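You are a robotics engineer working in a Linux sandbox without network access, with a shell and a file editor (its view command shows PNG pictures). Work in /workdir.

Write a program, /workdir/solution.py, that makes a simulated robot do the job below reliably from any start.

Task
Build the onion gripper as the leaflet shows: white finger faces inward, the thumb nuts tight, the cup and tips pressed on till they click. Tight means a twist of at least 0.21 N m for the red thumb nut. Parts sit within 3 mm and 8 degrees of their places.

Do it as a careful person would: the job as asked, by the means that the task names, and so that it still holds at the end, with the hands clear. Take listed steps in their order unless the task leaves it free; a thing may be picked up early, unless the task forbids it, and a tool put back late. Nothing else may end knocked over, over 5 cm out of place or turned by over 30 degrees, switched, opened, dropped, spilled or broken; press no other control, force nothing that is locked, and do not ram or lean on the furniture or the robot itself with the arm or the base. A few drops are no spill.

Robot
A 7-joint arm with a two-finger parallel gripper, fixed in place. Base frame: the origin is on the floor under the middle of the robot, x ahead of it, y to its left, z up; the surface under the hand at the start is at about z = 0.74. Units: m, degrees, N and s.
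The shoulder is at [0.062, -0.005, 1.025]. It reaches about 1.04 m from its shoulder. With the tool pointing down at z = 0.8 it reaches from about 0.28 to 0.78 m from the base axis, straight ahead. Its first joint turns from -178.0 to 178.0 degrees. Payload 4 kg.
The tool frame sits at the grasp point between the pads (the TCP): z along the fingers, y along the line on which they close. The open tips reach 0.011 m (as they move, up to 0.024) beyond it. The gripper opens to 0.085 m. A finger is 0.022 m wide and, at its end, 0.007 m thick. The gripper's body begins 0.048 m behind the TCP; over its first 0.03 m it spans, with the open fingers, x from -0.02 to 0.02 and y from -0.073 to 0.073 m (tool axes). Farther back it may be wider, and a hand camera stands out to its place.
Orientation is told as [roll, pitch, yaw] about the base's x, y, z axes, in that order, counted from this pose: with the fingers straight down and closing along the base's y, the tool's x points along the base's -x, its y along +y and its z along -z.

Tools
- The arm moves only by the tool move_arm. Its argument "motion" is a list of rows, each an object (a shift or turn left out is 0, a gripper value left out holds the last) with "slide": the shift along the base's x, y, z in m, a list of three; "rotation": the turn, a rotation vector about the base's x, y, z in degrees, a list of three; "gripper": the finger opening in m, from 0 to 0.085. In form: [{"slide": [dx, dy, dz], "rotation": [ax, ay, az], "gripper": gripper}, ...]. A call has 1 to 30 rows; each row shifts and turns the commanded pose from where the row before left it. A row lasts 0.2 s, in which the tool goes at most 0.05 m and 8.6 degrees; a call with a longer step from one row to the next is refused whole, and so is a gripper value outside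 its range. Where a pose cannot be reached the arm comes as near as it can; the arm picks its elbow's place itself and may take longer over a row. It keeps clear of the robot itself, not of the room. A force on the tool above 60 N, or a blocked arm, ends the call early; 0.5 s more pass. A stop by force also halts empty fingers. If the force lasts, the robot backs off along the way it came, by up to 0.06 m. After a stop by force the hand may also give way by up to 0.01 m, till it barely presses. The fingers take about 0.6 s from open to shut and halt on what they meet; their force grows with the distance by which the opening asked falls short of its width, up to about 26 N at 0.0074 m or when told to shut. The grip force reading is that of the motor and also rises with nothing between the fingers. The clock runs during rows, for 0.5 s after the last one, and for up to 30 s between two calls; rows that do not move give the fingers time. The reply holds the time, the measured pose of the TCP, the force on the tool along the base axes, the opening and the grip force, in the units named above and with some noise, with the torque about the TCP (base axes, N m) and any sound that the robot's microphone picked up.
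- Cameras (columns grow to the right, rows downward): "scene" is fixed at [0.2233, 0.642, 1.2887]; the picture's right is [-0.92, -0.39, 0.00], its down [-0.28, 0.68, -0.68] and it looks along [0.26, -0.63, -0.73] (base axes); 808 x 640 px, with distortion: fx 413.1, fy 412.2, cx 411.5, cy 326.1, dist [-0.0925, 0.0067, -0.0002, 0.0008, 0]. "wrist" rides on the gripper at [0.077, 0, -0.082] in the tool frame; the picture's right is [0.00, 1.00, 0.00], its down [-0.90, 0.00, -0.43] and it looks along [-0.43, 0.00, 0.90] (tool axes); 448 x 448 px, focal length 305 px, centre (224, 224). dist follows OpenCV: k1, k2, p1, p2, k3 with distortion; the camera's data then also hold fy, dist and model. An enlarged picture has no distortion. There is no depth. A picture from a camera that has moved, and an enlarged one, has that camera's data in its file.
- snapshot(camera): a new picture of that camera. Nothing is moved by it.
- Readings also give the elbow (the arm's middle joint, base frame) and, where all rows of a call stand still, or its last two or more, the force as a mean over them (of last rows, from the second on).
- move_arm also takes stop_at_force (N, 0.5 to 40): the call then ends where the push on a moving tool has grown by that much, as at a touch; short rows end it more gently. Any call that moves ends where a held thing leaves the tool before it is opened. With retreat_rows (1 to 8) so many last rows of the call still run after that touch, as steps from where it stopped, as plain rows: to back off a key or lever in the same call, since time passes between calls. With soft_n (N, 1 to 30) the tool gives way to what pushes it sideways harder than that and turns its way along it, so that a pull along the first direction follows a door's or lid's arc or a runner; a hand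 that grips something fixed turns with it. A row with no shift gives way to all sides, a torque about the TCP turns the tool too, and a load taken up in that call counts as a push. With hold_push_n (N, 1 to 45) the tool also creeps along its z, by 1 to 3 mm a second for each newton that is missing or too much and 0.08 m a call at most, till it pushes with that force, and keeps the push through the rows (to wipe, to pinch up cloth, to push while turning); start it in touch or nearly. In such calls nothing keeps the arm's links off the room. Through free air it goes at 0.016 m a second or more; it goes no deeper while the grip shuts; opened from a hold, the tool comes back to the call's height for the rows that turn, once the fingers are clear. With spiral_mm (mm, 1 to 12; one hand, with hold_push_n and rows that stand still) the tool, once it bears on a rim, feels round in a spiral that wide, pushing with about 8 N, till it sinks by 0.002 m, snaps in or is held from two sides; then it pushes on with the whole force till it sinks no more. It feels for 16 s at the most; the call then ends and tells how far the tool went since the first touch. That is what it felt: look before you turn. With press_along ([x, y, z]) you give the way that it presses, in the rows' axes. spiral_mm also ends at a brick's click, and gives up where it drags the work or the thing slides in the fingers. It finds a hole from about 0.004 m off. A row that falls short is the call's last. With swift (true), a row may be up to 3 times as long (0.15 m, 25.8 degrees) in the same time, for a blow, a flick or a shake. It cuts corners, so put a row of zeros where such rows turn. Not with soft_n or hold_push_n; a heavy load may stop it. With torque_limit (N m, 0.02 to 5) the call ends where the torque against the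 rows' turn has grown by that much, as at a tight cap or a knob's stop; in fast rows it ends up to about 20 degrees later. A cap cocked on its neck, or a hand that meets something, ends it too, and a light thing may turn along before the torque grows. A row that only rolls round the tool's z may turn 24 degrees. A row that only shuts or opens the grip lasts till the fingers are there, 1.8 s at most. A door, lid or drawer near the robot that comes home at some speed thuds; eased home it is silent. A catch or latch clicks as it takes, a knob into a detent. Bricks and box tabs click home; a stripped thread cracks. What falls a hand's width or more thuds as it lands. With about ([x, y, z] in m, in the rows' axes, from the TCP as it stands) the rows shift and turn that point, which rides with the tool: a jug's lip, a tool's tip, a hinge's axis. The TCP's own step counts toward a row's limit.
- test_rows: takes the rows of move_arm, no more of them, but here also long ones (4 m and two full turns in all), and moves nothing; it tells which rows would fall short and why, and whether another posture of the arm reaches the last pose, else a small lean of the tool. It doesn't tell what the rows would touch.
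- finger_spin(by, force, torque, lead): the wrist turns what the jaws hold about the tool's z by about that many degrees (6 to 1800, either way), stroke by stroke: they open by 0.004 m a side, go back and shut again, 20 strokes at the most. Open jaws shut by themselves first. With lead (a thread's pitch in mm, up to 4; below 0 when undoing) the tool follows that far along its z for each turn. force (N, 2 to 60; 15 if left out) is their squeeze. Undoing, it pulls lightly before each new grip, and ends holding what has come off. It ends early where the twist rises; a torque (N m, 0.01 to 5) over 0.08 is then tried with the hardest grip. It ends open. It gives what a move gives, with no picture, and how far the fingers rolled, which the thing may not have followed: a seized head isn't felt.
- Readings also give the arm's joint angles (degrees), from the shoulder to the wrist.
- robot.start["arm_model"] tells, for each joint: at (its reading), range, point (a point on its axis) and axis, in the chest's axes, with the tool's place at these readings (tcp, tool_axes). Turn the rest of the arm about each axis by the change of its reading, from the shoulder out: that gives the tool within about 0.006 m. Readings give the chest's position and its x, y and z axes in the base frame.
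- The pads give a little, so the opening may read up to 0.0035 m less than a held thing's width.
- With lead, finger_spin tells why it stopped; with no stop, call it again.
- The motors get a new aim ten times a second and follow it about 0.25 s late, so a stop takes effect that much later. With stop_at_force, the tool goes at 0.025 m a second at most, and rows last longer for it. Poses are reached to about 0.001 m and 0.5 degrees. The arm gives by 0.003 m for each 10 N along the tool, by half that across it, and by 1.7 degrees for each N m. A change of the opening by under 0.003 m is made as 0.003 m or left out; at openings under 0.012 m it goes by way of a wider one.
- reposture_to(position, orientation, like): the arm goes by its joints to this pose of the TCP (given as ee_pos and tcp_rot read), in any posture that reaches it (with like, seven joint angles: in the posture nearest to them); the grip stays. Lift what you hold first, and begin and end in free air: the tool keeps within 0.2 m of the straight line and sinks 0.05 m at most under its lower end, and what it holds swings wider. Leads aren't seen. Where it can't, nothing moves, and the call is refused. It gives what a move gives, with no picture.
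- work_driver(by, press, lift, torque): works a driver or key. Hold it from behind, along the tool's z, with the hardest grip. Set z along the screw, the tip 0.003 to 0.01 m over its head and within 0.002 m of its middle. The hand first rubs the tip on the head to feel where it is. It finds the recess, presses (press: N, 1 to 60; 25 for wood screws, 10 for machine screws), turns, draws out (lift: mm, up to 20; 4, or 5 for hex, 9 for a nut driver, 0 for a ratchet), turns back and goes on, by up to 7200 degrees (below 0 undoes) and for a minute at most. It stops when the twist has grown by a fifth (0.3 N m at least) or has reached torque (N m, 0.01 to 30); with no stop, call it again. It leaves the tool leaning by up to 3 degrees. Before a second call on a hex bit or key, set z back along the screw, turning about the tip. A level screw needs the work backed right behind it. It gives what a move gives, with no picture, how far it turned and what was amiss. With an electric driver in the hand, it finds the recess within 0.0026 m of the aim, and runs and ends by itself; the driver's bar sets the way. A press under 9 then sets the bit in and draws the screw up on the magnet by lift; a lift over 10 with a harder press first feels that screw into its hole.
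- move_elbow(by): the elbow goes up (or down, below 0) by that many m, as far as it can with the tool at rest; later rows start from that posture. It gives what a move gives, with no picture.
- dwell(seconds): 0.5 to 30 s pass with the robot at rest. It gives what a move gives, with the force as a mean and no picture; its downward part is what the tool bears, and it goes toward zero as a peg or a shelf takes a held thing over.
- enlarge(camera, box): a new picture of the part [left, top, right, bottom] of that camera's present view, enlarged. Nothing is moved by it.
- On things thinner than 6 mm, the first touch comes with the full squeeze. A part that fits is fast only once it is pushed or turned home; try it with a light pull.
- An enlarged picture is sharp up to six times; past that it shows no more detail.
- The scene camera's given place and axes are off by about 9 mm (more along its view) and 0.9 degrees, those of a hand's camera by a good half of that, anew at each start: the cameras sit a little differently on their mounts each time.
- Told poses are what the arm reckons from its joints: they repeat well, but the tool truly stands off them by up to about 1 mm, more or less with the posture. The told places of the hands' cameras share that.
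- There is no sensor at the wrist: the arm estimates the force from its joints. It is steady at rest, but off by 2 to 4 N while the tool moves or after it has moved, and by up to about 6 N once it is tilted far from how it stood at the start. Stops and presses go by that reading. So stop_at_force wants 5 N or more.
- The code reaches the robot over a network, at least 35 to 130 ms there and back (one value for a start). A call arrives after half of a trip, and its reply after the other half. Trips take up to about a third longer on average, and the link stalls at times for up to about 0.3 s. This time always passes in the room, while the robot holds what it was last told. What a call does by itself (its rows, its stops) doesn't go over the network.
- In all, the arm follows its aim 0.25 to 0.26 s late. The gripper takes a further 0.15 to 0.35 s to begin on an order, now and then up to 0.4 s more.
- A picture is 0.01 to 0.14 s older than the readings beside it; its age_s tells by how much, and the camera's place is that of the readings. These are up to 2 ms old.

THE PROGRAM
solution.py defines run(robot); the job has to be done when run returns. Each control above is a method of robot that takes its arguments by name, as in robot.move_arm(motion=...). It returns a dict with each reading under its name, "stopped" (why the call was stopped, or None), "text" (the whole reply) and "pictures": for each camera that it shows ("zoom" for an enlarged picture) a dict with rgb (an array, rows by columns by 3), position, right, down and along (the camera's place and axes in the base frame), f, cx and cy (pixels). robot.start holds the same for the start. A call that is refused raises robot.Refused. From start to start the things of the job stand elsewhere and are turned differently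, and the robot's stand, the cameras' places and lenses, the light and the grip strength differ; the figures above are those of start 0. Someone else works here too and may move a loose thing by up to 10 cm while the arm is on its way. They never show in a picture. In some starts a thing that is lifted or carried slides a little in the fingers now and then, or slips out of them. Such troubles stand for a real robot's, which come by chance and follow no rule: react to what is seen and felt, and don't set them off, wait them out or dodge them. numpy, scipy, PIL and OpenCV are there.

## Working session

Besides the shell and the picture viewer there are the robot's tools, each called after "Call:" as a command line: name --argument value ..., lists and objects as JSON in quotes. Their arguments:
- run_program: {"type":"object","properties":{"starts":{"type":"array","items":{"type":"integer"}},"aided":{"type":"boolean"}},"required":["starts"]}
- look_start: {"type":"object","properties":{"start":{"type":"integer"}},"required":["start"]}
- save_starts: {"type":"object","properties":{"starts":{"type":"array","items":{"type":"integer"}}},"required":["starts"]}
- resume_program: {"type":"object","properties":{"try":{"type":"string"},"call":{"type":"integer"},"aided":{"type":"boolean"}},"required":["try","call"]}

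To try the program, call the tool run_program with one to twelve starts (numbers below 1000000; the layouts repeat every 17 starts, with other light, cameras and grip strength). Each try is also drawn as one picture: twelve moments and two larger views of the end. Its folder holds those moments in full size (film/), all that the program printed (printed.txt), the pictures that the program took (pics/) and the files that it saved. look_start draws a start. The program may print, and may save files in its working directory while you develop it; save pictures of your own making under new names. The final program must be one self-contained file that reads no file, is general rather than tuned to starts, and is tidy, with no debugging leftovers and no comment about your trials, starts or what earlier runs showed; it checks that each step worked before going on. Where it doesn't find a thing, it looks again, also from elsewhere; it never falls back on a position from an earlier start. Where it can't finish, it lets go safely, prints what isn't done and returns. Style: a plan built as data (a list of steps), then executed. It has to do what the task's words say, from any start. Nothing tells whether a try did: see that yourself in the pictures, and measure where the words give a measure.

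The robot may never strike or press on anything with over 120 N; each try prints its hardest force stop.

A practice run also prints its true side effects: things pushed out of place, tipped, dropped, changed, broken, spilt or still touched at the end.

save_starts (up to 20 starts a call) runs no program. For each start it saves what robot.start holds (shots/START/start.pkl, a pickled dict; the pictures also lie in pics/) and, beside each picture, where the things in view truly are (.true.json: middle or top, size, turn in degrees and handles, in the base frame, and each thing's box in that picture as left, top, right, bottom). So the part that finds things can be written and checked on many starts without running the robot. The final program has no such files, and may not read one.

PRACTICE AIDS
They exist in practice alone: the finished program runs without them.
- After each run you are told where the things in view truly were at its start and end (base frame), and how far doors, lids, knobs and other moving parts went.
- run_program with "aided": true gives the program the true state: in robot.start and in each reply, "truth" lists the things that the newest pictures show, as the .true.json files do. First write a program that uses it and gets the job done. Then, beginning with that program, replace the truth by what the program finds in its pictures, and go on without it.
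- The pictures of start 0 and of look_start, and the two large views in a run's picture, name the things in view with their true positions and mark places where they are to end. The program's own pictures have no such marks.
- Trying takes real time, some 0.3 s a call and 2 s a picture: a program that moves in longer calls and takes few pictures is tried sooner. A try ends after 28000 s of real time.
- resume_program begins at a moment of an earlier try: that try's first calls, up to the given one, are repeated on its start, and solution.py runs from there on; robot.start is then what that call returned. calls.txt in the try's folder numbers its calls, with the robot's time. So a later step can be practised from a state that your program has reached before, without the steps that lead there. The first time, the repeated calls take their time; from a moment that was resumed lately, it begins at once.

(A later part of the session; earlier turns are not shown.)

```bash
cd /workdir; sed -n 300,630p dev/h_build.py
```

```text
        tool = pose @ inverse(arm.held.pose)
        arm.travel(shifted(tool, z=0.02), height)
        arm.move(shifted(tool, z=-0.015), 0.002, stop_at_force=7)
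        self.let_go()

    # ------------------------------------------------------------ fitting a part

    def sight_pin(self, step):
        """How far the pin that the part goes onto stands from where it is expected."""
        kind, guess = step.pin.kind, self.bench.palm @ step.pin.pose
        view = self.bench.close_up(kind, guess).behind(self.bench.screens(guess))
        guesses = [nudged(guess, [x, y, 0, 0, 0, 0]) for x, y in ((0, 0), (2, 0), (-2, 0), (0, 2), (0, -2))]
        pose, agreement = best_fit([view], kind.shape, guesses, [1.5, 1.5, 0, 0, 0, 2 if kind.period else 0], (2, 1, 0.6))
        note('pin', np.round((pose[:3, 3] - guess[:3, 3]) / MM, 2), round(agreement, 2))
        return pose[:3, 3] - guess[:3, 3] if agreement > 0.5 else None

    def bring(self, step):
        """Fetches a part and brings it to just above where it enters; returns the part's pose at the seat."""
        arm, bench, kind = self.arm, self.bench, step.kind
        self.fetch(step)
        height = bench.carry_height(kind)

        def above(distance):
            return shifted(bench.palm @ seat @ inverse(arm.held.pose), z=distance * MM)

        for _ in range(4):
            tool, cost = self.seat_tool(step, inverse(arm.held.pose), hand_points(kind))
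            if cost == np.inf:
                raise Setback('the %s cannot be put in place as it is held' % kind.name)
            seat = inverse(bench.palm) @ standing(*(bench.palm @ step.seat)[:3, 3], yaw_of(tool @ arm.held.pose))
            arm.travel(lifted(tool @ frame((0, -0.12 if kind is PLATE else 0, 0)), height), height)
            if bench.track_palm() > 0.01:
                continue
            hover = above(step.entry + 12 + max(kind.tips, 0) / 5) @ frame((0, 0, -0.022 if step.pin else 0))
            arm.must_follow(straight(arm.aim, lifted(hover, arm.aim[2, 3])))
            arm.must_follow(straight(arm.aim, hover, 0.02) + [hover])
            self.check_held()
            shift = self.sight_pin(step) if step.pin else None
            if shift is not None:
                seat = inverse(bench.palm) @ shifted(bench.palm @ seat, *shift)
            elif kind is not PLATE and bench.track_palm() > 0.004:
                continue
            arm.settle(above(step.entry + 3))
            note('settled', np.round((arm.tool[:3, 3] - above(0)[:3, 3]) / MM, 2), np.round(turn_between(above(0), arm.tool), 2))
            return bench.palm @ seat
        raise Setback('the place for the %s was not seen well' % kind.name)

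    def gap_to(self, seat):
        """How far the held part is above the seat, in mm."""
        return ((self.arm.tool @ self.arm.held.pose)[2, 3] - seat[2, 3]) / MM

    def lower(self, seat, gap):
        """Lowers the held part till it rests at that many mm above the seat."""
        arm = self.arm
        arm.move(shifted(arm.aim, z=(gap - 3 - self.gap_to(seat)) * MM), 0.002, stop_at_force=7)
        note('down', np.round(((arm.tool @ arm.held.pose)[:3, 3] - seat[:3, 3]) / MM, 2), arm.force, bool(arm.stopped))
        for width in (2, 4):
            if self.gap_to(seat) < gap + 3:
                return
            arm.feel_in(8, width)
            note('felt', np.round(((arm.tool @ arm.held.pose)[:3, 3] - seat[:3, 3]) / MM, 2), arm.force, arm.stopped)
        if self.gap_to(seat) > gap + 3:
            raise Setback('the %s did not go in' % arm.held.kind.name)

    def let_go(self):
        arm = self.arm
        kind, arm.held = arm.held.kind, None
        arm.grip(room_opening(kind) - (3 * MM if kind is PLATE else 0))
        arm.must_follow(straight(arm.aim, within_reach(shifted(arm.aim, z=(kind.height - kind.tips + 12) * MM)), 0.01))

    def sits(self, kind, seat):
        """Looks whether the part sits on its seat; in doubt, from three sides."""
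        bench = self.bench

        def shown_by(views, aside, least):
            freedom = [aside, aside, 3, 0, 0, 5 if kind.period else 0]
            pose, agreement = fit(views, kind.shape, seat, freedom, (2 + 2 * aside, 3, 1.5, 0.8))
            note('confirm', kind.name, np.round((inverse(seat) @ pose)[:3, 3] / MM, 2), round(yaw_of(inverse(seat) @ pose), 1), round(agreement, 2))
            return agreement > least and abs(pose[2, 3] - seat[2, 3]) < 0.003 and apart(pose, seat) < 0.005

        return (shown_by([bench.close_up(kind, seat).behind(bench.screens(seat))], 0.5, 0.6)
                or shown_by(bench.views_round(kind, seat), 2, 0.5))

    def set_down(self, step):
        """Lowers a part into its pocket or onto its stud."""
        seat = self.bring(step)
        self.lower(seat, 0)
        self.let_go()
        if not self.sits(step.kind, seat):
            raise Setback('the %s does not sit in its place' % step.kind.name)
        self.bench.fitted.append(Thing(step.kind, inverse(self.bench.palm) @ seat))

    def slide_on(self, step):
        """Threads the plate onto the fingers as far as the hand can go with it, and lets it slide on."""
        arm = self.arm
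        seat = self.bring(step)
        for gap in (50, 44):
            arm.move(shifted(seat @ inverse(arm.held.pose), z=gap * MM), 0.002, stop_at_force=7)
            note('lowered', round(self.gap_to(seat), 1), arm.force, arm.stopped)
            if self.gap_to(seat) > gap + 2:
                raise Setback('the plate did not go over the fingers')
            self.check_held()
        self.let_go()
        arm.must_follow(straight(arm.aim, within_reach(shifted(arm.aim, z=0.03))))
        self.bench.fitted.append(Thing(PLATE, inverse(self.bench.palm) @ seat))

    def bed_down(self, step):
        """Looks whether the plate lies on the sleeves; if it has caught, rubs it down at its highest corner."""
        arm, bench = self.arm, self.bench
        layer = bench.top_layer()
        seat = bench.palm @ layer.pose
        for attempt in range(4):
            view = bench.look_down(seat[:2, 3], 0.11) if attempt else bench.snapshot()
            pose, agreement = best_of(bench.fit_top_layer(view, bench.palm, [3, 3, 10, 3, 3, 2], (6, 3, 1.5, 0.8), gap)
                                      for gap in (0, 0.009, 0.018, 0.03))
            note('confirm plate', np.round(offset(seat, pose), 2), round(agreement, 2))
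            spots = carry(pose, fourfold(np.array([40, 40, PLATE.height]) * MM))
            if agreement > 0.6 and spots[:, 2].max() < seat[2, 3] + (PLATE.height + 4) * MM:
                layer.pose = inverse(bench.palm) @ standing(*pose[:2, 3], seat[2, 3], yaw_of(pose))
                return
            highest = spots[np.argsort(-spots[:, 2])[(attempt - 1) % 2]]
            if attempt and agreement > 0.5 and self.touch(highest, seat[2, 3] + PLATE.height * MM):
                arm.follow([shifted(arm.aim, *(0.002 * heading(angle))) for angle in range(0, 720, 45)], hold_push_n=8)
        raise Setback('the plate does not lie on the sleeves')

    def touch(self, point, lowest):
        """Sets the shut fingers on a point that may give way down to the lowest height; tells whether they met it."""
        arm, bench = self.arm, self.bench
        points, others = surface_points(gripper_solids(0)), bench.obstacles(with_palm=False)
        tools = [hand((*point[:2], lowest + 0.006), yaw, lean) @ frame((0, 0, -tip_reach(0)))
                 for lean in (0, 6, 12) for yaw in range(0, 360, 15)]
        tool = min(tools, key=lambda tool: tilt_of(tool) + awkwardness(tool, bench.carry_height(), points, others))
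        arm.travel(shifted(tool, z=point[2] - lowest + 0.008), bench.carry_height(), 0.0)
        return not arm.move(shifted(tool, z=-0.016), 0.002, stop_at_force=7)

    def stroke_for(self, seat):
        """The tool's pose on the seated nut from which the longest clockwise stroke begins, and its angle."""
        points = surface_points(gripper_solids(NUT_ROOM))
        others = self.bench.obstacles(with_palm=False)
        others = [thing for thing in others if apart(thing.pose, seat) > 0.01]
        direction = bearing(seat[:3, 3] - SHOULDER)
        for lean in (0, 4, 7, 10):
            tools = [standing(*seat[:3, 3], direction + wind) @ shifted(grip_on(NUT, 0, lean), z=0.0055)
                     for wind in range(45, 316, 15)]
            best, run = (0, None), 0
            for tool in tools:
                run = run + 1 if reachable(tool) and clearance(carry(tool, points), others) > 0.001 else 0
                best = max(best, (run - 1, tool), key=lambda stroke: stroke[0])
            if best[0] >= 6 or (lean == 10 and best[0] >= 3):
                return best[1], best[0] // 3 * 45
        raise Setback('there is no room to turn the nut')

    def turn_down(self, step):
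        """Turns the nut that sits on its stud down, stroke by stroke, till it is tight."""
        arm, bench = self.arm, self.bench
        nut = min((thing for thing in bench.fitted if thing.kind is NUT), key=lambda nut: apart(nut.pose, step.seat))
        nut.pose[2, 3] = step.seat[2, 3]
        seat = bench.palm @ nut.pose
        first, angle = self.stroke_for(seat)
        centre = seat[:3, 3] if tilt_of(first) > 1 else None
        note('stroke', angle, tilt_of(first), winding(first))
        arm.travel(shifted(first, z=(THREAD + 16) * MM), bench.carry_height(), NUT_ROOM)
        if self.descend(shifted(first, z=(THREAD - 2) * MM)) > 2:
            raise Setback('the hand met something beside the nut')

        def go_back():
            start = shifted(first, z=max(0, THREAD - 2 - turned / 360) * MM)
            arm.grip(NUT_ROOM)
            arm.twist(winding(start) - winding(arm.aim), centre)
            arm.settle(start, 0.6 * MM)

        def grip_anew():
            go_back()
            if arm.grip(0.0) < 0.02:
                raise Setback('the nut is not on its stud')

        def twist_after_a_step():
            arm.twist(-5, centre)
            return arm.reply['moment'][2]

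        turned, free_run = 0, 360 * THREAD - 20
        while turned < free_run - 10:
            grip_anew()
            before, push = winding(arm.tool), {'hold_push_n': 4} if turned < 200 else {}
            arm.twist(-min(angle, free_run - turned), centre, torque_limit=0.4, **push)
            turned += max(before - winding(arm.tool), 10)
            note('turned', round(turned), np.round((arm.tool[:3, 3] - first[:3, 3]) / MM, 1), arm.opening, arm.force, arm.reply['moment'][2], (arm.stopped or '')[:20])
        go_back()
        tare = np.mean([twist_after_a_step() for _ in range(9)][1:])
        twists = []
        while not is_tight(twists):
            if len(twists) > 150:
                note('loose', np.round(twists, 2).tolist())
                raise Setback('the nut did not get tight')
            if len(twists) % (angle // 5) == 0:
                grip_anew()
            twists.append(twist_after_a_step() - tare)
        note('tighten', round(tare, 2), np.round(twists, 2).tolist(), arm.opening)
        arm.grip(NUT_ROOM)
        arm.must_follow(straight(arm.aim, shifted(arm.aim, z=0.022), 0.01))
        if not self.sits(NUT, seat):
            raise Setback('the nut is not down on the plate')

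    def push(self, depth):
        """Pushes down in short steps, till a click is heard, the force is high or the hand has sunk by that many mm."""
        arm = self.arm
        lowest = arm.tool[2, 3] - depth * MM
        for _ in range(15):
            if arm.clicked or arm.force[2] > 36 or arm.tool[2, 3] < lowest:
                break
            arm.move(shifted(arm.aim, z=-0.0025))
            note('push', arm.force[2], round((arm.tool[2, 3] - lowest) / MM - depth, 1), arm.clicked)
        arm.move(arm.tool)

    def press_on(self, step):
        """Sets the part on its nipple and presses it till it clicks, or till the pads slide on it."""
        arm = self.arm
        arm.clicked = False
        seat = self.bring(step)
        self.lower(seat, 1)
        self.push(self.gap_to(seat) + 3)
        self.let_go()
        if not (arm.clicked or self.sits(step.kind, seat)):
            raise Setback('the %s does not sit in its place' % step.kind.name)
        self.bench.fitted.append(Thing(step.kind, inverse(self.bench.palm) @ seat))

    def press_home(self, step):
        """If the part has not clicked yet, presses on its top with the shut fingers."""
        arm, bench = self.arm, self.bench
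        top = carry(bench.palm @ bench.fitted[-1].pose, [0, 0, step.kind.height * MM])
        if not arm.clicked and self.touch(top, top[2]):
            self.push(5)
            arm.must_follow(straight(arm.aim, within_reach(shifted(arm.aim, z=0.03)), 0.01))
        if not arm.clicked:
            raise Setback('the %s did not click' % step.kind.name)

    # ------------------------------------------------------------ running the plan

    def get_ready(self, step):
        self.bench = Bench(self.arm.robot, self.arm)
        self.bench.find_palm()
        self.bench.calibrate()

    def free_hand(self, kind):
        """Sets down what the hand holds where it was taken, opens it and lifts it clear."""
        arm, bench = self.arm, self.bench
        arm.aim = arm.tool.copy()
        if arm.held:
            self.put_down(self.source, bench.carry_height())
        elif 0.003 < arm.opening < room_opening(kind) - 0.008:
            arm.grip(arm.opening + 0.007)
        arm.move(lifted(arm.aim, bench.carry_height() + 0.03), 0.02)

    def recover(self, step):
        """After a setback: frees the hand and looks at all that is near; tells whether the step is done after all."""
        arm, bench, kind = self.arm, self.bench, step.kind
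        last, held = arm.tool[:3, 3] if arm.held_at is None else arm.held_at, arm.held
        self.free_hand(kind)
        if kind is PALM:
            return False
        if bench.over_palm(last):
            bench.find_palm()
            if not held and step.entry and self.sits(kind, bench.palm @ step.seat):
                bench.fitted.append(Thing(kind, step.seat.copy()))
                return True
        bench.survey(self.source[:2, 3] if held else last[:2], kind)
        return False

    def perform(self, step):
        """Does a step, with some more tries after a setback; tells whether it is done."""
        self.tried = []
        for attempt in range(TRIES):
            try:
                if not (attempt and self.recover(step)):
                    self.arm.held_at = None
                    getattr(self, step.method)(step)
                return True
            except self.setbacks as setback:
                note('SETBACK', step.name, setback, np.round(self.arm.tool[:3, 3], 3))
                print('%s: %s' % (step.name, setback))
        return False

    def stand_clear(self, kind):
        for _ in range(3):
            try:
                return self.free_hand(kind)
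            except self.setbacks as setback:
                print('letting go: %s' % setback)


# ---------------------------------------------------------------- the plan

def seat_at(x, y, z, yaw=0.0):
    return standing(x * MM, y * MM, z * MM, yaw)


def nut_steps(name, x, y):
    return [Step(name + ' on', 'set_down', NUT, seat_at(x, y, 56 + THREAD), 6, Thing(STUD, seat_at(x, y, 0))),
            Step(name + ' tight', 'turn_down', NUT, seat_at(x, y, 56))]


def push_fit_steps(name, kind, seat, entry, pin):
    return [Step(name + ' on', 'press_on', kind, seat, entry, pin), Step(name + ' clicked', 'press_home', kind, seat)]


POCKETS = [(50, 0, -90), (0, 50, 0), (-50, 0, 90), (0, -50, 180)]     # these yaws turn the white faces inward
PLAN = [
    Step('palm found', 'get_ready', PALM, seat_at(0, 0, 0)),
    Step('stem in', 'set_down', STEM, seat_at(0, 0, 24), 12),
    *(Step('sleeve %d on' % k, 'set_down', SLEEVE, seat_at(x, y, 36), 32) for k, (x, y) in enumerate(CORNERS, 1)),
    *(Step('finger %d in' % k, 'set_down', FINGER, seat_at(x, y, 24, yaw), 12)
      for k, (x, y, yaw) in enumerate(POCKETS, 1)),
    Step('plate on', 'slide_on', PLATE, seat_at(0, 0, 50), 69),
    Step('plate down', 'bed_down', PLATE, seat_at(0, 0, 50)),
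    *(step for k, (x, y) in enumerate(CORNERS[::2] + CORNERS[1::2], 1) for step in nut_steps('nut %d' % k, x, y)),
    *push_fit_steps('cup', CUP, seat_at(0, 0, 78), 8, Thing(STEM_TOP, seat_at(0, 0, 24))),
    *(step for k, (x, y, yaw) in enumerate(POCKETS, 1) for step in push_fit_steps(
        'tip %d' % k, TIP, seat_at(x, y, 109.5), 8.5, Thing(FINGER_TOP, seat_at(x, y, 24, yaw)))),
]


def run(robot):
    builder, left = Builder(robot), list(PLAN)
    while left and builder.perform(left[0]):
        left.pop(0)
    builder.stand_clear((left or PLAN)[0].kind)
    print('Not done: ' + ', '.join(step.name for step in left) if left else 'The onion gripper is built.')
```

```bash
cd /workdir; cat dev/sol_dev.py; cat dev/dbg.py | head -120; head -5 runs/034_start9/trace.txt; wc -l runs/034_start9/trace.txt; cat runs/034_start9/notes.txt | tail -40
```

```text
import sys; sys.path.insert(0,'/workdir/dev')
from dbg import *
import traceback, os
S=load_all(*FILES)
from sol import *
def nut_yaw(robot,b,st):
    t=b.arm.reply.get('truth') or []
    c=[x for x in t if 'nut' in x['name'] and np.linalg.norm(np.array(x['centre'][:2])-(b.bench.palm@st.seat)[:2,3])<0.01]
    return c[0]['yaw'] if c else np.nan
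def run(robot):
    t0=time.time(); c0=time.process_time()
    P=Proxy(robot); S.note=P.note
    b=Builder(P); k0=0; P.builder=b; hook_fits(S,P)
    cfg=eval(open('/workdir/dev/cfg.txt').read())
    rec=b.recover
    def recover(step):
        save_state(S,b,P,k,'setback%d.pkl'%P.n); return rec(step)
    b.recover=recover
    try:
        if cfg.get('state'): k0=load_state(S,b,P,cfg['state']); k0=cfg.get('k0',k0)
        if cfg.get('hook'): exec(open(cfg['hook']).read(),dict(globals(),**locals()))
        for k in range(k0,min(len(PLAN),cfg.get('until',99))):
            if k: save_state(S,b,P,k,'state%02d.pkl'%k)
            st=PLAN[k]; P.note('=====',st.name)
            if st.method in cfg.get('skip',()): continue
            if st.method=='turn_down' and robot.start.get('truth') is not None: y0=nut_yaw(robot,b,st)
            if k==k0 and cfg.get('recover') and b.recover(st): continue
            if not b.perform(st): print('GAVE UP at',st.name); break
            if st.method=='turn_down' and robot.start.get('truth') is not None: P.note('TRUE past seat',(y0-nut_yaw(robot,b,st))%360)
            if k==0: P.note('mount',b.bench.palm[:3,3],yaw_of(b.bench.palm),np.round(b.bench.mount[:3,3]*1000,2),np.round(turn_between(np.eye(4),b.bench.mount),2))
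        b.stand_clear(st.kind)
        save_state(S,b,P,k+1,'state%02d.pkl'%(k+1))
    except Exception:
        P.note(traceback.format_exc()); print(traceback.format_exc()[-300:])
    print('real %.0f cpu %.0f'%(time.time()-t0,time.process_time()-c0))
import pickle, sys
from PIL import Image
def load_all(*names):
    g={'__name__':'sol'}
    import types
    m=types.ModuleType('sol'); sys.modules['sol']=m
    src=''.join(open('/workdir/dev/'+n).read() for n in names)
    exec(compile(src,'sol','exec'),m.__dict__)
    return m
def overlay(S,view,shape,pose,scale=2,edges=True,reach=1.0,screens=()):
    import cv2, numpy as np
    im=cv2.resize((np.clip(view.rgb,0,1)*255).astype(np.uint8),None,fx=scale,fy=scale,interpolation=cv2.INTER_CUBIC)
    pts,n,h=S.outline(view,shape,pose)
    for p in view.project(S.carry(pose,pts)): cv2.circle(im,tuple(int(v) for v in p*scale-0.0),1,(255,255,0),-1)
    if edges:
        e=S.find_edges(view,shape,pose,reach)
        for p in e[2]: im[min(int(p[1]*scale),im.shape[0]-1),min(int(p[0]*scale),im.shape[1]-1)]=(255,0,255)
    return im
def tile(ims,n,fn='/workdir/pics/a.png'):
    w=max(i.shape[1] for i in ims); h=max(i.shape[0] for i in ims)
    W=Image.new('RGB',(w*n,h*((len(ims)+n-1)//n)))
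    for i,im in enumerate(ims): W.paste(Image.fromarray(im),((i%n)*w,(i//n)*h))
    W.save(fn)
FILES=('a_head.py','b_shapes.py','c_vision.py','d_seek.py','e_arm.py','f_bench.py','g_grips.py','h_build.py')
import time
class Proxy:
    """counts calls"""
    def __init__(s,robot,n=0): s._r=robot; s.n=n; s.start=robot.start; s.Refused=robot.Refused; s.clock=0
    def __getattr__(s,name):
        f=getattr(s._r,name)
        def call(**k):
            s.n+=1; r=f(**k); s.clock=r.get('clock',s.clock); s.last=r
            with open('trace.txt','a') as t: print(s.n,name,len(k.get('motion',())),{a:b for a,b in k.items() if a!='motion'},r.get('ee_pos'),r.get('tcp_rot'),r.get('contact_force'),r.get('grip_width'),r.get('joint angles'),(r.get('stopped') or '')[:60],file=t)
            for key in r:
                if 'sound' in key or 'heard' in key: s.note('SOUND',key,r[key])
            return r
        return call
    def note(s,*a):
        with open('notes.txt','a') as f: print('[%d %.0fs]'%(s.n,s.clock),*a,file=f)
def kind_of(S,name): return {k.name:k for k in S.KINDS}[name]
def save_state(S,b,P,k,fn):
    KEEP=fn.startswith('setback')
    be=b.bench; T=lambda L:[(t.kind.name,t.pose,t.studied if t.studied and len(L)<99 and KEEP else []) for t in L]
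    d={a:v for a,v in be.__dict__.items() if a not in('robot','arm','loose','fitted')}
    pickle.dump(dict(n=P.n,k=k,bench=d,loose=T(be.loose),fitted=T(be.fitted),aim=b.arm.aim,held=T([b.arm.held]) if b.arm.held else None,source=b.source,drawn=b.drawn),open(fn,'wb'))
    P.note('STATE',fn,'call',P.n)
def load_state(S,b,P,fn):
    d=pickle.load(open(fn,'rb')); be=b.bench; T=lambda L:[S.Thing(kind_of(S,n),*p) for n,*p in L]; b.drawn=d.get('drawn',False)
    be.__dict__.update(d['bench']); be.loose=T(d['loose']); be.fitted=T(d['fitted']); b.arm.aim=d['aim']; P.n=d['n']
    b.arm.held=T(d['held'])[0] if d['held'] else None; b.source=d['source']
    return d['k']
def hook_fits(S,P):
    import cv2, numpy as np, os
    fit0=S.fit; os.makedirs('fits',exist_ok=True); cnt=[0]
    def fit(vs,shape,guess,freedom,reaches=(3.0,1.5,0.8)):
        r=fit0(vs,shape,guess,freedom,reaches); v=vs[0]
        caller=sys._getframe(1).f_code.co_name
        if caller=='<genexpr>' and sys._getframe(3).f_code.co_name=='fit_top_layer' and shape is not S.PALM_LIT: caller='fit_top_layer'
        if caller=='<genexpr>' and sys._getframe(4).f_code.co_name=='sight_pin' and getattr(P,'pin_n',0)!=P.n: caller='sight_pin'; P.pin_n=P.n
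        if caller not in('seek','<genexpr>','<listcomp>') and len(vs)==1:
            d=dict(v.__dict__); d['rgb']=cv2.imencode('.png',(np.clip(v.rgb,0,1)*255+.5).astype(np.uint8))[1]; d['open']=cv2.imencode('.png',v.open)[1]
            name=[k for k,o in S.__dict__.items() if o is shape or getattr(o,'shape',None) is shape and isinstance(o,S.Kind)]
            cnt[0]+=1
            pickle.dump(dict(view=d,name=name[0] if name else None,shape=None if name else shape.__dict__,guess=guess,freedom=freedom,reaches=reaches,res=r,tool=P.builder.arm.tool,opening=P.builder.arm.opening),open('fits/%04d_%03d_%s_%s.pkl'%(P.n,cnt[0],caller,name[0] if name else 'x'),'wb'))
        return r
    S.fit=fit
def load_fit(S,fn):
    import cv2, numpy as np
    d=pickle.load(open(fn,'rb')); v=S.View.__new__(S.View); v.__dict__.update(d['view']); v.rgb=cv2.imdecode(v.rgb,1).astype(np.float32)/255
    v.open=cv2.imdecode(v.open,0) if hasattr(v,'open') else np.pad(np.ones((438,438),np.uint8),5)
    if 'screens' in d: v=v.behind(d['screens'])
    d['view']=v
    if d['name']:
        o=getattr(S,d['name']); d['shape']=o.shape if isinstance(o,S.Kind) else o
    else: d['shape']=S.Shape(**d['shape'])
    return d
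def load_pic(S,fn,mount=None):
    import json, numpy as np
    p=json.load(open(fn[:-4]+'.json')); p['rgb']=np.array(Image.open(fn).convert('RGB'))
    return S.View(p) if mount is None else S.View(p,mount)
1 snapshot 0 {'camera': 'scene'} None None None None None 
2 move_arm 1 {} [0.3778, 0.1856, 1.0331] [0.0, -0.1, -0.1] [-1.7, 0.9, 0.7] 0.085 [-0.7, 12.6, -37.8, 97.6, 8.1, 72.5, 141.1] 
3 move_arm 20 {} [0.4771, 0.2218, 1.0329] [-0.2, 25.5, -152.1] [-0.5, 1.4, 0.9] 0.085 [14.8, 7.9, -14.6, 106.8, 3.4, 40.2, -2.9] 
4 enlarge 0 {'camera': 'wrist', 'box': [38, 15, 410, 387]} None None None None None 
5 move_arm 10 {} [0.4746, 0.2835, 0.9048] [0.0, 0.1, -152.3] [-0.3, 0.0, 0.7] 0.085 [25.9, 34.4, -13.4, 87.0, 8.8, 59.5, -13.8] 
223 runs/034_start9/trace.txt
[88 119s] guess sleeve 0.37 [ 0.611 -0.078  0.752]
[96 132s] studied sleeve [616.4 -79.1 739.1] lean 84 -133 0.3
[96 132s] guess sleeve 0.38 [ 0.597 -0.064  0.752]
[105 146s] studied sleeve [603.  -66.  736.6] lean 89 -133 0.32
[108 151s] watch A sleeve [710.    7.7 744. ] 0.0 single [0.5 0.  1.4] 0.97
[111 154s] watch B sleeve [710.4   7.7 745.3] 0.0 single [-0.6  0.  -0.9] 0.98
[113 156s] watch C sleeve [710.4   7.6 745.2] 0.0 single [-1.  -0.4 -1.2] 1.0
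[118 160s] gripped sleeve 0.016 24.8 lean 0.3
[119 160s] held sleeve [1.96 0.18 0.   0.   0.   0.  ] 0.99 0.016
[121 165s] SETBACK sleeve 1 on the arm did not get there: it fell short [0.639 0.236 0.89 ]
[121 165s] STATE setback121.pkl call 121
[134 185s] watch A sleeve [622.3 111.  744. ] 0.0 single [0.5 0.2 1.3] 0.95
[137 189s] watch B sleeve [622.6 111.2 745.3] 0.0 single [-0.7 -0.2 -1. ] 0.94
[139 190s] watch C sleeve [622.6 111.1 745.1] 0.0 single [-0.9 -0.6 -1.3] 0.99
[141 192s] gripped sleeve 0.0148 24.8 lean 0.1
[142 192s] held sleeve [ 0.55 -0.23  0.   -0.   -0.   -0.  ] 0.97 0.0148
[144 196s] SETBACK sleeve 1 on the arm did not get there: it fell short [0.62  0.247 0.889]
[144 196s] STATE setback144.pkl call 144
[152 210s] palm near [0.5372 0.2487 0.7395] -26.9 1.0
[161 220s] watch A sleeve [666.   67.1 744. ] 0.0 single [0.5 0.  1.5] 0.98
[164 224s] watch B sleeve [666.4  66.9 744.9] 0.0 single [-0.4 -0.2 -0.5] 0.98
[166 225s] watch C sleeve [666.5  66.9 745.3] 0.0 single [-1.1 -0.  -1.1] 1.0
[168 227s] gripped sleeve 0.016 24.5 lean 0.1
[169 227s] held sleeve [ 0.27 -0.09  0.   -0.    0.   -0.  ] 0.98 0.016
[171 232s] SETBACK sleeve 1 on the arm did not get there: it fell short [0.626 0.244 0.889]
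[171 232s] STATE setback171.pkl call 171
[184 252s] watch A sleeve [666.2  66.8 744. ] 0.0 single [0.3 0.3 1.2] 0.91
[187 256s] watch B sleeve [666.5  67.1 745. ] 0.0 single [-0.3 -0.2 -0.5] 0.9
[189 257s] watch C sleeve [666.4  66.9 744.6] 0.0 single [-0.2 -0.4 -0.6] 0.95
[191 259s] gripped sleeve 0.016 24.6 lean 0.3
[192 259s] held sleeve [ 0.51 -0.13  0.   -0.    0.    0.  ] 0.91 0.016
[194 263s] SETBACK sleeve 1 on the arm did not get there: it fell short [0.63  0.242 0.892]
[194 263s] STATE setback194.pkl call 194
[208 284s] watch A sleeve [622.5 110.8 744. ] 0.0 single [ 0.4 -0.2  1.4] 0.97
[211 288s] watch B sleeve [622.4 110.6 743.9] 0.0 single [ 0.  -0.2  0.1] 0.98
[213 289s] watch C sleeve [622.6 110.4 744.6] 0.0 single [-0.7  0.4 -0.8] 1.0
[215 291s] gripped sleeve 0.0148 24.9 lean 0.2
[216 291s] held sleeve [-0.02 -0.08  0.    0.   -0.   -0.  ] 1.0 0.0148
[218 296s] SETBACK sleeve 1 on the arm did not get there: it fell short [0.62  0.247 0.892]
[223 306s] STATE state03.pkl call 223
```

```bash
cd /workdir; grep move_arm runs/034_start9/trace.txt | sed -n 18,75p | sed 's/move_arm//; s/{[^}]*}//' | cut -c1-170
```

```text
32  5  [0.3382, 0.4618, 0.8402] [-0.1, -0.1, -149.9] [1.1, 1.4, 0.3] 0.0304 [50.6, 43.8, -14.3, 82.9, 11.9, 54.9, -37.8] 
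34  8  [0.3384, 0.4621, 0.809] [-0.1, -0.1, -149.9] [0.1, 0.7, 1.1] 0.0304 [50.9, 46.4, -13.6, 84.3, 12.5, 50.9, -38.3] 
36  1  [0.3387, 0.462, 0.8082] [-0.1, -0.1, -149.9] [0.8, 1.2, 1.0] 0.0304 [50.9, 46.4, -13.6, 84.4, 12.5, 50.7, -38.3] 
37  1  [0.3386, 0.462, 0.8081] [-0.1, -0.1, -149.9] [0.6, 1.4, 1.1] 0.016 [50.9, 46.4, -13.6, 84.4, 12.5, 50.7, -38.3] 
39  2  [0.339, 0.4621, 0.8228] [-0.1, -0.1, -149.9] [0.0, 1.0, -0.9] 0.016 [50.7, 45.2, -13.9, 83.7, 12.2, 52.6, -38.0] 
40  14  [0.5366, 0.2467, 0.9238] [0.0, -0.1, -147.2] [-0.8, 0.3, -0.4] 0.016 [18.2, 37.8, -16.0, 77.2, 10.7, 66.5, -2.5] 
42  1  [0.5366, 0.246, 0.9239] [0.3, -0.1, -147.1] [-0.1, 1.0, 0.8] 0.016 [18.3, 37.7, -15.9, 77.4, 10.9, 66.4, -2.6] 
43  5  [0.5371, 0.2456, 0.8596] [-0.1, 0.1, -146.6] [-0.2, 1.0, -0.1] 0.016 [18.4, 42.0, -15.1, 82.6, 11.9, 56.9, -2.9] 
46  2  [0.5369, 0.2472, 0.8419] [-0.1, 0.1, -146.6] [-1.1, 0.4, 0.8] 0.016 [18.7, 43.4, -14.8, 83.5, 12.3, 54.6, -3.3] 
47  1  [0.5367, 0.2473, 0.8427] [-0.1, 0.1, -147.2] [0.0, 1.0, 0.6] 0.016 [18.8, 43.3, -14.6, 83.5, 12.1, 54.7, -3.8] 
48  1  [0.5364, 0.2473, 0.8423] [-0.1, 0.1, -146.6] [-0.4, 1.2, -0.6] 0.016 [18.7, 43.3, -14.8, 83.6, 12.3, 54.6, -3.3] 
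49  10  [0.5363, 0.2468, 0.8281] [-0.1, 0.1, -146.6] [-0.2, 1.4, 2.2] 0.016 [18.9, 44.4, -14.4, 84.4, 12.5, 52.7, -3.6] stopped in row 10: the force on the tool changed b
50  1  [0.5362, 0.2468, 0.8281] [-0.1, 0.1, -146.6] [-0.1, 1.8, 1.6] 0.03 [18.9, 44.4, -14.4, 84.4, 12.5, 52.7, -3.6] 
51  4  [0.5355, 0.247, 0.8631] [-0.1, 0.2, -146.6] [-0.8, 0.3, 0.6] 0.03 [18.6, 41.6, -15.0, 82.5, 11.7, 57.3, -2.9] 
54  7  [0.5354, 0.2469, 1.033] [-0.1, 0.2, -146.6] [0.4, 1.9, 0.0] 0.03 [18.7, 33.1, -16.2, 64.7, 8.7, 83.1, -0.1] 
55  11  [0.4569, 0.57, 1.0325] [-0.3, 25.4, -129.2] [-1.7, 1.0, -0.3] 0.085 [47.2, 38.1, -17.9, 61.7, 17.0, 56.9, -14.4] 
57  1  [0.456, 0.5701, 1.032] [-0.3, 25.3, -129.2] [-0.8, 0.7, 0.2] 0.085 [47.3, 38.2, -17.9, 61.8, 17.0, 56.9, -14.5] 
58  4  [0.5336, 0.5086, 1.0331] [-0.2, 25.3, -129.2] [-1.7, 0.9, 0.8] 0.085 [36.3, 38.5, -20.1, 61.5, 13.9, 56.7, -3.7] 
60  17  [0.0902, 0.2373, 1.0326] [0.0, 25.3, -109.3] [-0.7, 1.4, 0.7] 0.085 [57.7, -29.2, -17.8, 132.5, -8.6, 50.3, -0.5] 
62  1  [0.0904, 0.2377, 1.0327] [0.0, 25.3, -109.3] [-0.7, 1.5, 0.7] 0.085 [57.6, -29.1, -17.9, 132.4, -8.6, 50.4, -0.5] 
63  4  [0.1842, 0.2046, 1.0327] [-0.2, 25.3, -109.2] [0.0, 0.3, -0.4] 0.085 [61.4, -27.4, 8.7, 133.2, -4.9, 49.9, 20.5] 
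65  1  [0.1841, 0.2046, 1.0328] [0.0, 25.3, -109.3] [-0.4, 0.4, 0.2] 0.085 [61.1, -27.4, 8.3, 133.2, -4.8, 49.9, 20.1] 
66  16  [0.6814, 0.0534, 1.0334] [0.2, 25.5, -179.7] [-1.4, 1.6, 0.8] 0.085 [27.3, 28.8, 34.3, 80.4, -20.4, 50.5, 9.9] 
68  5  [0.6818, -0.047, 1.0327] [0.2, 25.5, -179.6] [-0.2, 2.9, 0.4] 0.085 [14.8, 28.6, 33.1, 80.6, -25.9, 51.6, 24.0] 
70  11  [0.7529, -0.0061, 0.8893] [-0.1, 0.1, -179.9] [-0.3, 0.8, 1.1] 0.0304 [3.6, 64.1, 19.8, 28.5, -17.8, 88.8, 5.8] 
73  1  [0.7525, -0.0071, 0.8894] [-0.1, 0.2, -179.9] [0.0, 1.9, 1.6] 0.0304 [3.6, 63.9, 19.8, 28.9, -17.8, 88.5, 5.9] 
74  5  [0.7521, -0.007, 0.7918] [-0.1, -0.1, 179.6] [0.5, 0.6, 0.3] 0.0304 [4.5, 68.0, 18.7, 38.1, -17.9, 75.8, 7.0] 
76  7  [0.7458, -0.0069, 0.92] [-0.1, 0.0, 179.6] [0.2, 1.1, 0.4] 0.0304 [3.2, 62.0, 18.6, 27.3, -16.4, 91.9, 4.8] 
77  5  [0.7014, -0.0065, 1.0329] [-0.1, 0.0, 179.7] [-1.0, 1.7, 0.8] 0.0304 [3.4, 52.2, 18.4, 27.2, -14.8, 101.6, 4.7] 
78  4  [0.6884, 0.0441, 1.0328] [0.4, 25.5, 179.8] [0.0, 0.5, 0.2] 0.085 [28.2, 30.3, 38.2, 79.3, -23.9, 51.7, 12.5] 
80  1  [0.6885, 0.0441, 1.0326] [0.4, 25.4, 179.9] [0.1, 0.5, 0.1] 0.085 [28.1, 30.4, 38.2, 79.2, -23.8, 51.7, 12.5] 
81  4  [0.687, -0.0561, 1.0333] [0.0, 25.5, 179.6] [0.9, 1.3, 0.8] 0.085 [14.3, 29.6, 34.4, 79.3, -27.5, 52.6, 25.0] 
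83  6  [0.618, 0.056, 1.0333] [0.2, 25.4, 171.3] [-0.1, 0.6, 1.0] 0.085 [41.6, 22.7, 45.3, 92.1, -15.3, 46.9, -2.8] 
85  8  [0.4577, -0.0616, 1.0332] [0.1, 25.5, 171.4] [0.4, 0.9, 0.8] 0.085 [41.5, -5.0, 47.6, 118.3, 7.1, 39.8, -6.3] 
87  7  [0.575, -0.2211, 1.0329] [0.1, 25.4, 171.4] [0.2, 0.5, 0.2] 0.085 [5.5, 23.3, 48.1, 92.4, -36.7, 53.1, 45.8] 
89  10  [0.6015, 0.0694, 1.0327] [0.0, 25.5, 172.2] [-0.6, 0.6, -0.2] 0.085 [52.2, 23.8, 58.0, 95.3, -22.1, 47.3, 2.6] 
91  1  [0.6016, 0.0691, 1.0328] [0.0, 25.5, 172.2] [-0.5, 0.7, -0.4] 0.085 [52.1, 23.8, 57.9, 95.2, -22.2, 47.3, 2.7] 
92  7  [0.4437, -0.0512, 1.0326] [-0.1, 25.6, 172.2] [-2.1, -0.1, 0.3] 0.085 [57.4, -11.2, 56.4, 120.6, 18.8, 41.3, -18.7] 
94  1  [0.4439, -0.0515, 1.033] [0.0, 25.4, 172.2] [-1.3, 0.6, 0.5] 0.085 [57.3, -11.0, 56.4, 120.4, 18.6, 41.6, -18.5] 
95  7  [0.5644, -0.2087, 1.0317] [-0.2, 25.3, 172.3] [-1.0, 1.4, -0.4] 0.085 [108.5, -26.9, 118.6, 95.3, 25.9, 47.4, -3.2] 
97  1  [0.5639, -0.2085, 1.0332] [0.0, 25.5, 172.7] [-0.5, 0.7, 0.7] 0.085 [108.2, -26.8, 118.2, 95.4, 25.8, 47.4, -2.8] 
98  9  [0.5828, 0.0839, 1.0327] [0.0, 25.8, 173.6] [-0.5, 0.6, 0.8] 0.085 [153.3, -20.5, 128.6, 98.4, 36.4, 49.5, -45.6] 
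100  1  [0.5828, 0.0839, 1.0327] [-0.1, 25.8, 173.5] [-1.2, 0.8, 0.8] 0.085 [153.3, -20.5, 128.6, 98.4, 36.3, 49.5, -45.5] 
101  6  [0.4283, -0.0404, 1.0326] [-0.1, 25.6, 173.9] [0.0, 1.2, -0.6] 0.085 [80.8, -26.9, 60.9, 122.6, 43.0, 53.1, -45.0] 
103  1  [0.4291, -0.0399, 1.033] [-0.1, 25.4, 173.9] [0.5, 0.7, 0.3] 0.085 [81.2, -26.8, 61.3, 122.3, 42.9, 53.4, -44.9] 
104  7  [0.5537, -0.1951, 1.0328] [-0.3, 25.3, 173.9] [-1.2, -0.2, 0.6] 0.085 [100.3, -40.6, 92.1, 97.8, 50.4, 59.0, -23.0] 
106  14  [0.7103, 0.0061, 0.8891] [0.3, 0.0, 180.0] [-1.3, 0.4, 1.4] 0.0308 [159.5, -66.0, 114.6, 49.4, 56.5, 88.7, -23.3] 
109  1  [0.7097, 0.0081, 0.8895] [0.2, 0.1, -180.0] [-1.7, 0.3, 1.0] 0.0308 [159.5, -65.9, 114.5, 49.8, 56.4, 88.5, -23.6] 
110  5  [0.7099, 0.0069, 0.7923] [0.2, 0.0, 180.0] [-0.5, 1.3, 1.8] 0.0308 [158.2, -72.0, 118.1, 56.4, 59.2, 78.4, -26.8] 
112  5  [0.7108, 0.0085, 0.7742] [0.2, 0.1, -180.0] [-0.2, 0.3, 0.0] 0.0308 [158.4, -73.5, 118.6, 56.7, 60.0, 76.9, -27.3] 
114  1  [0.7105, 0.0085, 0.773] [0.2, 0.0, -180.0] [-0.5, -0.1, 1.2] 0.0308 [158.3, -73.6, 118.6, 56.8, 60.1, 76.8, -27.3] 
115  1  [0.7101, 0.0067, 0.7732] [-0.3, 0.2, -180.0] [0.2, 1.3, 0.3] 0.0308 [157.8, -73.6, 118.3, 57.1, 59.9, 76.5, -27.1] 
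116  1  [0.7105, 0.0084, 0.7727] [0.2, 0.0, -180.0] [-0.6, 1.7, 0.9] 0.0308 [158.3, -73.6, 118.6, 56.8, 60.1, 76.8, -27.4] 
117  1  [0.7104, 0.0079, 0.7728] [0.2, 0.0, -180.0] [-0.8, 1.6, 1.0] 0.0308 [158.3, -73.6, 118.6, 56.9, 60.1, 76.8, -27.3] 
118  1  [0.7102, 0.0078, 0.7728] [-0.3, 0.1, -180.0] [-0.7, 1.1, 0.5] 0.016 [157.9, -73.6, 118.4, 57.1, 60.0, 76.5, -27.2] 
120  2  [0.7107, 0.0075, 0.7881] [-0.3, 0.1, -180.0] [-1.6, 0.0, 1.0] 0.016 [157.9, -72.6, 117.7, 56.4, 59.4, 77.9, -26.7] 
121  14  [0.6386, 0.2364, 0.8899] [-0.4, -0.1, -152.0] [0.3, 0.8, 1.3] 0.016 [175.6, -73.7, 90.5, 58.1, 75.4, 98.0, -26.7] 
122  12  [0.7119, 0.0083, 0.7922] [-0.2, 0.6, 179.6] [-0.8, 0.6, 0.5] 0.016 [155.5, -82.0, 94.1, 56.8, 81.2, 90.4, -32.5] 
```

```bash
cd /workdir; python3 - <<'E'
import pickle
for s in (0,9):
    d=pickle.load(open(f'shots/{s}/start.pkl','rb'))
    print(d['arm_model']); print(d['joint angles'], d['elbow'])
E
python3 - <<'E'
import glob,re,ast,numpy as np
for f in sorted(glob.glob('/workdir/runs/0[23]*/trace.txt')):
    J=[]
    for l in open(f):
        if 'move_arm' not in l: continue
        m=re.findall(r'\[([^\]]*)\]',l)
        for x in m:
            v=x.split(',')
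            if len(v)==7:
                try: J.append([float(a) for a in v])
                except: pass
    J=np.array(J)
    if len(J): print(f.split('/')[3],len(J),'j1',J[:,0].min(),J[:,0].max(),'j2',J[:,1].min(),J[:,1].max(),'j3',J[:,2].min(),J[:,2].max(),'j5',J[:,4].min(),J[:,4].max())
E
```

```text
{'at': [21.38, 28.8, 43.09, 80.82, -19.66, 77.94, -157.81], 'range': [[-175.0, 175.0], [-126.0, 126.0], [-175.0, 175.0], [2.0, 145.0], [-175.0, 175.0], [-117.0, 117.0], [-175.0, 175.0]], 'point': [[0.06, 0.0, -0.1284], [0.062, -0.005, 0.0], [0.1587, 0.026, 0.1844], [0.2549, 0.0687, 0.3666], [0.4455, -0.0026, 0.3213], [0.5415, -0.0416, 0.2993], [0.5418, -0.0416, 0.1319]], 'axis': [[0.0, 0.0, 1.0], [-0.3645, 0.9312, 0.0], [-0.4486, -0.1756, -0.8763], [0.2912, 0.8983, -0.3291], [-0.9057, 0.3696, 0.2074], [0.3778, 0.9259, 0.0], [-0.0014, 0.0006, 1.0]], 'slides': [False, False, False, False, False, False, False], 'tcp': [0.542, -0.0417, -0.0102], 'tool_axes': [[-1.0, 0.0002, -0.0014], [0.0002, 1.0, -0.0006], [0.0014, -0.0006, -1.0]]}
[21.4, 28.8, 43.1, 80.8, -19.7, 77.9, -157.8] [0.2548, 0.0691, 1.3911]
{'at': [-0.27, 13.52, -37.59, 99.63, 8.76, 69.81, 140.38], 'range': [[-175.0, 175.0], [-126.0, 126.0], [-175.0, 175.0], [2.0, 145.0], [-175.0, 175.0], [-117.0, 117.0], [-175.0, 175.0]], 'point': [[0.06, 0.0, -0.1284], [0.06, -0.0054, 0.0], [0.1091, -0.012, 0.2046], [0.1545, -0.0072, 0.41], [0.3015, 0.1226, 0.339], [0.378, 0.1861, 0.3024], [0.378, 0.1861, 0.1349]], 'axis': [[0.0, 0.0, 1.0], [0.0048, 1.0, 0.0], [-0.2338, 0.0011, -0.9723], [-0.5894, 0.7952, 0.1426], [-0.7233, -0.598, 0.3452], [-0.6373, 0.7706, -0.0003], [-0.0002, 0.0003, 1.0]], 'slides': [False, False, False, False, False, False, False], 'tcp': [0.378, 0.1861, -0.0071], 'tool_axes': [[-1.0, 0.0005, -0.0002],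 [0.0005, 1.0, -0.0003], [0.0002, -0.0003, -1.0]]}
[-0.3, 13.5, -37.6, 99.6, 8.8, 69.8, 140.4] [0.155, -0.0071, 1.435]
028_start19 40 j1 1.6 26.9 j2 38.6 80.6 j3 4.0 98.6 j5 -97.2 -3.2
029_start22 139 j1 13.8 40.5 j2 62.6 72.4 j3 -54.9 56.0 j5 -51.3 51.4
030_start19 62 j1 -7.9 83.9 j2 -0.6 73.0 j3 4.6 42.9 j5 -34.1 2.9
031_start3 78 j1 -3.7 24.6 j2 39.7 60.9 j3 -62.6 -36.0 j5 24.5 55.0
033_start27 237 j1 -27.7 64.0 j2 -11.3 69.4 j3 -63.1 70.8 j5 -43.1 44.2
034_start0 109 j1 7.7 114.0 j2 -17.3 58.1 j3 -25.0 56.6 j5 -34.0 18.7
034_start1 33 j1 -32.3 47.9 j2 -5.0 56.4 j3 -75.5 -23.8 j5 -8.5 48.8
034_start10 459 j1 -14.7 175.2 j2 -44.7 71.8 j3 -31.9 112.9 j5 -34.9 55.4
034_start11 394 j1 -12.1 83.2 j2 13.4 72.7 j3 -27.7 49.9 j5 -36.9 20.0
034_start2 122 j1 2.1 82.8 j2 11.1 67.0 j3 -2.8 38.7 j5 -29.5 2.0
034_start3 111 j1 -34.0 52.5 j2 10.7 70.4 j3 -64.3 10.7 j5 -0.6 36.2
034_start4 199 j1 -3.4 68.1 j2 -9.4 58.3 j3 -25.7 25.4 j5 -17.2 20.5
034_start5 220 j1 -29.0 65.5 j2 0.9 68.0 j3 -52.7 20.2 j5 -15.2 26.3
034_start6 316 j1 -2.5 59.5 j2 -6.1 69.5 j3 -24.4 47.1 j5 -46.9 20.1
034_start7 265 j1 -6.2 52.9 j2 -0.1 72.9 j3 -24.7 36.5 j5 -23.0 17.8
034_start8 610 j1 -5.4 114.7 j2 -53.3 68.0 j3 -33.2 70.3 j5 -42.5 39.1
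034_start9 147 j1 -1.2 175.6 j2 -83.7 68.0 j3 -40.3 128.6 j5 -36.7 81.9
```

```bash
cd /workdir; cat dev/head.py; head -3 runs/034_start9/calls.txt; sed -n 90,99p runs/034_start9/calls.txt | cut -c1-150
cat > solution.py <<'E'
import numpy as np
def run(robot):
    r=robot.start
    def show(t,r): print(t,r['clock'],r['ee_pos'],r['tcp_rot'],r['joint angles'],r['elbow'],r['stopped'])
    r=robot.move_arm(motion=[{}]); show('start',r)
    for k in range(2):
        try:
            r=robot.move_elbow(by=0.3); show('elbow',r); print(r['text'][:200])
        except robot.Refused as e: print('refused',e)
    j=r['joint angles']
    try:
        r=robot.reposture_to(position=r['ee_pos'],orientation=r['tcp_rot'],like=[-20,30,0,90,0,55,0]); show('repost',r); print(r['text'][:300])
    except robot.Refused as e: print('refused',e)
E
```

```text
import sys; sys.path.insert(0,'/workdir/dev')
from dbg import *
import traceback, os
S=load_all(*FILES)
from sol import *
def begin(robot,state):
    P=Proxy(robot); S.note=P.note; b=Builder(P); P.builder=b; hook_fits(S,P); load_state(S,b,P,state); return P,b,b.arm,b.bench,P.note
1 0.1 s snapshot
2 1.1 s move_arm
3 5.7 s move_arm
90 125.9 s enlarge
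91 126.7 s move_arm
92 128.7 s move_arm
93 128.7 s enlarge
94 129.5 s move_arm
95 132.1 s move_arm
96 132.2 s enlarge
97 136.7 s move_arm
98 139.2 s move_arm
99 139.3 s enlarge
```

Call:
resume_program --try "034_start9" --call 97

```text
start 9: the program ran to its end; ended at 149 s after 4 calls; force stops 0; side effects: none; picture: runs/035_start9/film.png
truly, at the start (base frame, m): gripper palm middle [0.537, 0.247, 0.774], turned -27.0 degrees; bellows finger middle [0.283, 0.491, 0.791], turned 100.0 degrees; bellows finger middle [0.383, 0.522, 0.791], turned -46.0 degrees; bellows finger middle [0.426, 0.477, 0.791], turned -46.0 degrees; bellows finger middle [0.469, 0.432, 0.791], turned -46.0 degrees; spacer sleeve middle [0.622, 0.11, 0.751], turned -45.0 degrees; spacer sleeve middle [0.666, 0.066, 0.751], turned -45.0 degrees; spacer sleeve middle [0.71, 0.007, 0.751], turned -134.0 degrees; spacer sleeve middle [0.752, -0.007, 0.751], turned -166.0 degrees; suction stem middle [0.339, 0.462, 0.775], turned 65.0 degrees; clamp plate middle [0.776, 0.132, 0.761], turned -45.0 degrees; red thumb nut middle [0.581, 0.069, 0.752], turned -45.0 degrees; finger tip middle [0.239, 0.471, 0.756], turned -46.0 degrees; red thumb nut middle [0.625, 0.025, 0.752], turned -45.0 degrees; finger tip middle [0.319, 0.548, 0.756], turned 10.0 degrees; red thumb nut middle [0.669, -0.018, 0.752], turned -45.0 degrees
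truly, at the end (base frame, m): gripper palm middle [0.537, 0.247, 0.774], turned -27.0 degrees; bellows finger middle [0.283, 0.491, 0.791], turned 100.0 degrees; bellows finger middle [0.383, 0.522, 0.791], turned -46.0 degrees; bellows finger middle [0.426, 0.477, 0.791], turned -46.0 degrees; bellows finger middle [0.469, 0.432, 0.791], turned -46.0 degrees; spacer sleeve middle [0.622, 0.11, 0.751], turned -45.0 degrees; spacer sleeve middle [0.666, 0.066, 0.751], turned -45.0 degrees; spacer sleeve middle [0.71, 0.007, 0.751], turned -134.0 degrees; spacer sleeve middle [0.796, 0.006, 0.751], turned -164.0 degrees; suction stem middle [0.536, 0.247, 0.795], turned 69.0 degrees; clamp plate middle [0.776, 0.132, 0.761], turned -45.0 degrees; red thumb nut middle [0.581, 0.069, 0.752], turned -45.0 degrees; finger tip middle [0.239, 0.471, 0.756], turned -46.0 degrees; red thumb nut middle [0.625, 0.025, 0.752], turned -45.0 degrees; finger tip middle [0.319, 0.548, 0.756], turned 10.0 degrees; red thumb nut middle [0.669, -0.018, 0.752], turned -45.0 degrees
start 137.5 [0.5638, -0.2085, 1.0329] [0.0, 25.5, 172.7] [108.2, -26.8, 118.2, 95.4, 25.8, 47.4, -2.8] [0.132, -0.171, 1.4031] None
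elbow 138.9 [0.5641, -0.2083, 1.0329] [0.0, 25.5, 172.7] [118.4, -21.1, 136.6, 95.1, 10.7, 44.7, 10.1] [0.1452, -0.1219, 1.4189] None
clock: 138.9
ee_pos: [0.5641, -0.2083, 1.0329]
tcp_rot: [0.0, 25.5, 172.7]
contact_force: [0.1, 0.3, -0.4]
moment: [-0.08, 0.22, 0.1]
grip_width: 0.085
finger_force: 0.0
joint angles: [118.4, -21.1, 1
elbow 140.3 [0.564, -0.2083, 1.033] [0.0, 25.5, 172.7] [130.3, -18.3, 154.2, 94.7, -0.5, 44.4, 19.7] [0.157, -0.088, 1.425] None
clock: 140.3
ee_pos: [0.564, -0.2083, 1.033]
tcp_rot: [0.0, 25.5, 172.7]
contact_force: [0.3, 1.3, -0.1]
moment: [-0.17, 0.11, -0.11]
grip_width: 0.085
finger_force: 0.2
joint angles: [130.3, -18.3, 1
repost 148.7 [0.5638, -0.2082, 1.0331] [0.0, 25.7, 172.6] [-39.5, 18.2, -16.2, 93.7, -3.8, 44.3, 19.9] [0.157, -0.0871, 1.4248] None
clock: 148.7
ee_pos: [0.5638, -0.2082, 1.0331]
tcp_rot: [0.0, 25.7, 172.6]
contact_force: [-0.5, 0.7, 0.7]
moment: [-0.17, 0.24, 0.0]
grip_width: 0.085
finger_force: 0.0
joint angles: [-39.5, 18.2, -16.2, 93.7, -3.8, 44.3, 19.9]
elbow: [0.157, -0.0871, 1.4248]
chest position: [-0.0, -0.0001, 1.0249]
```

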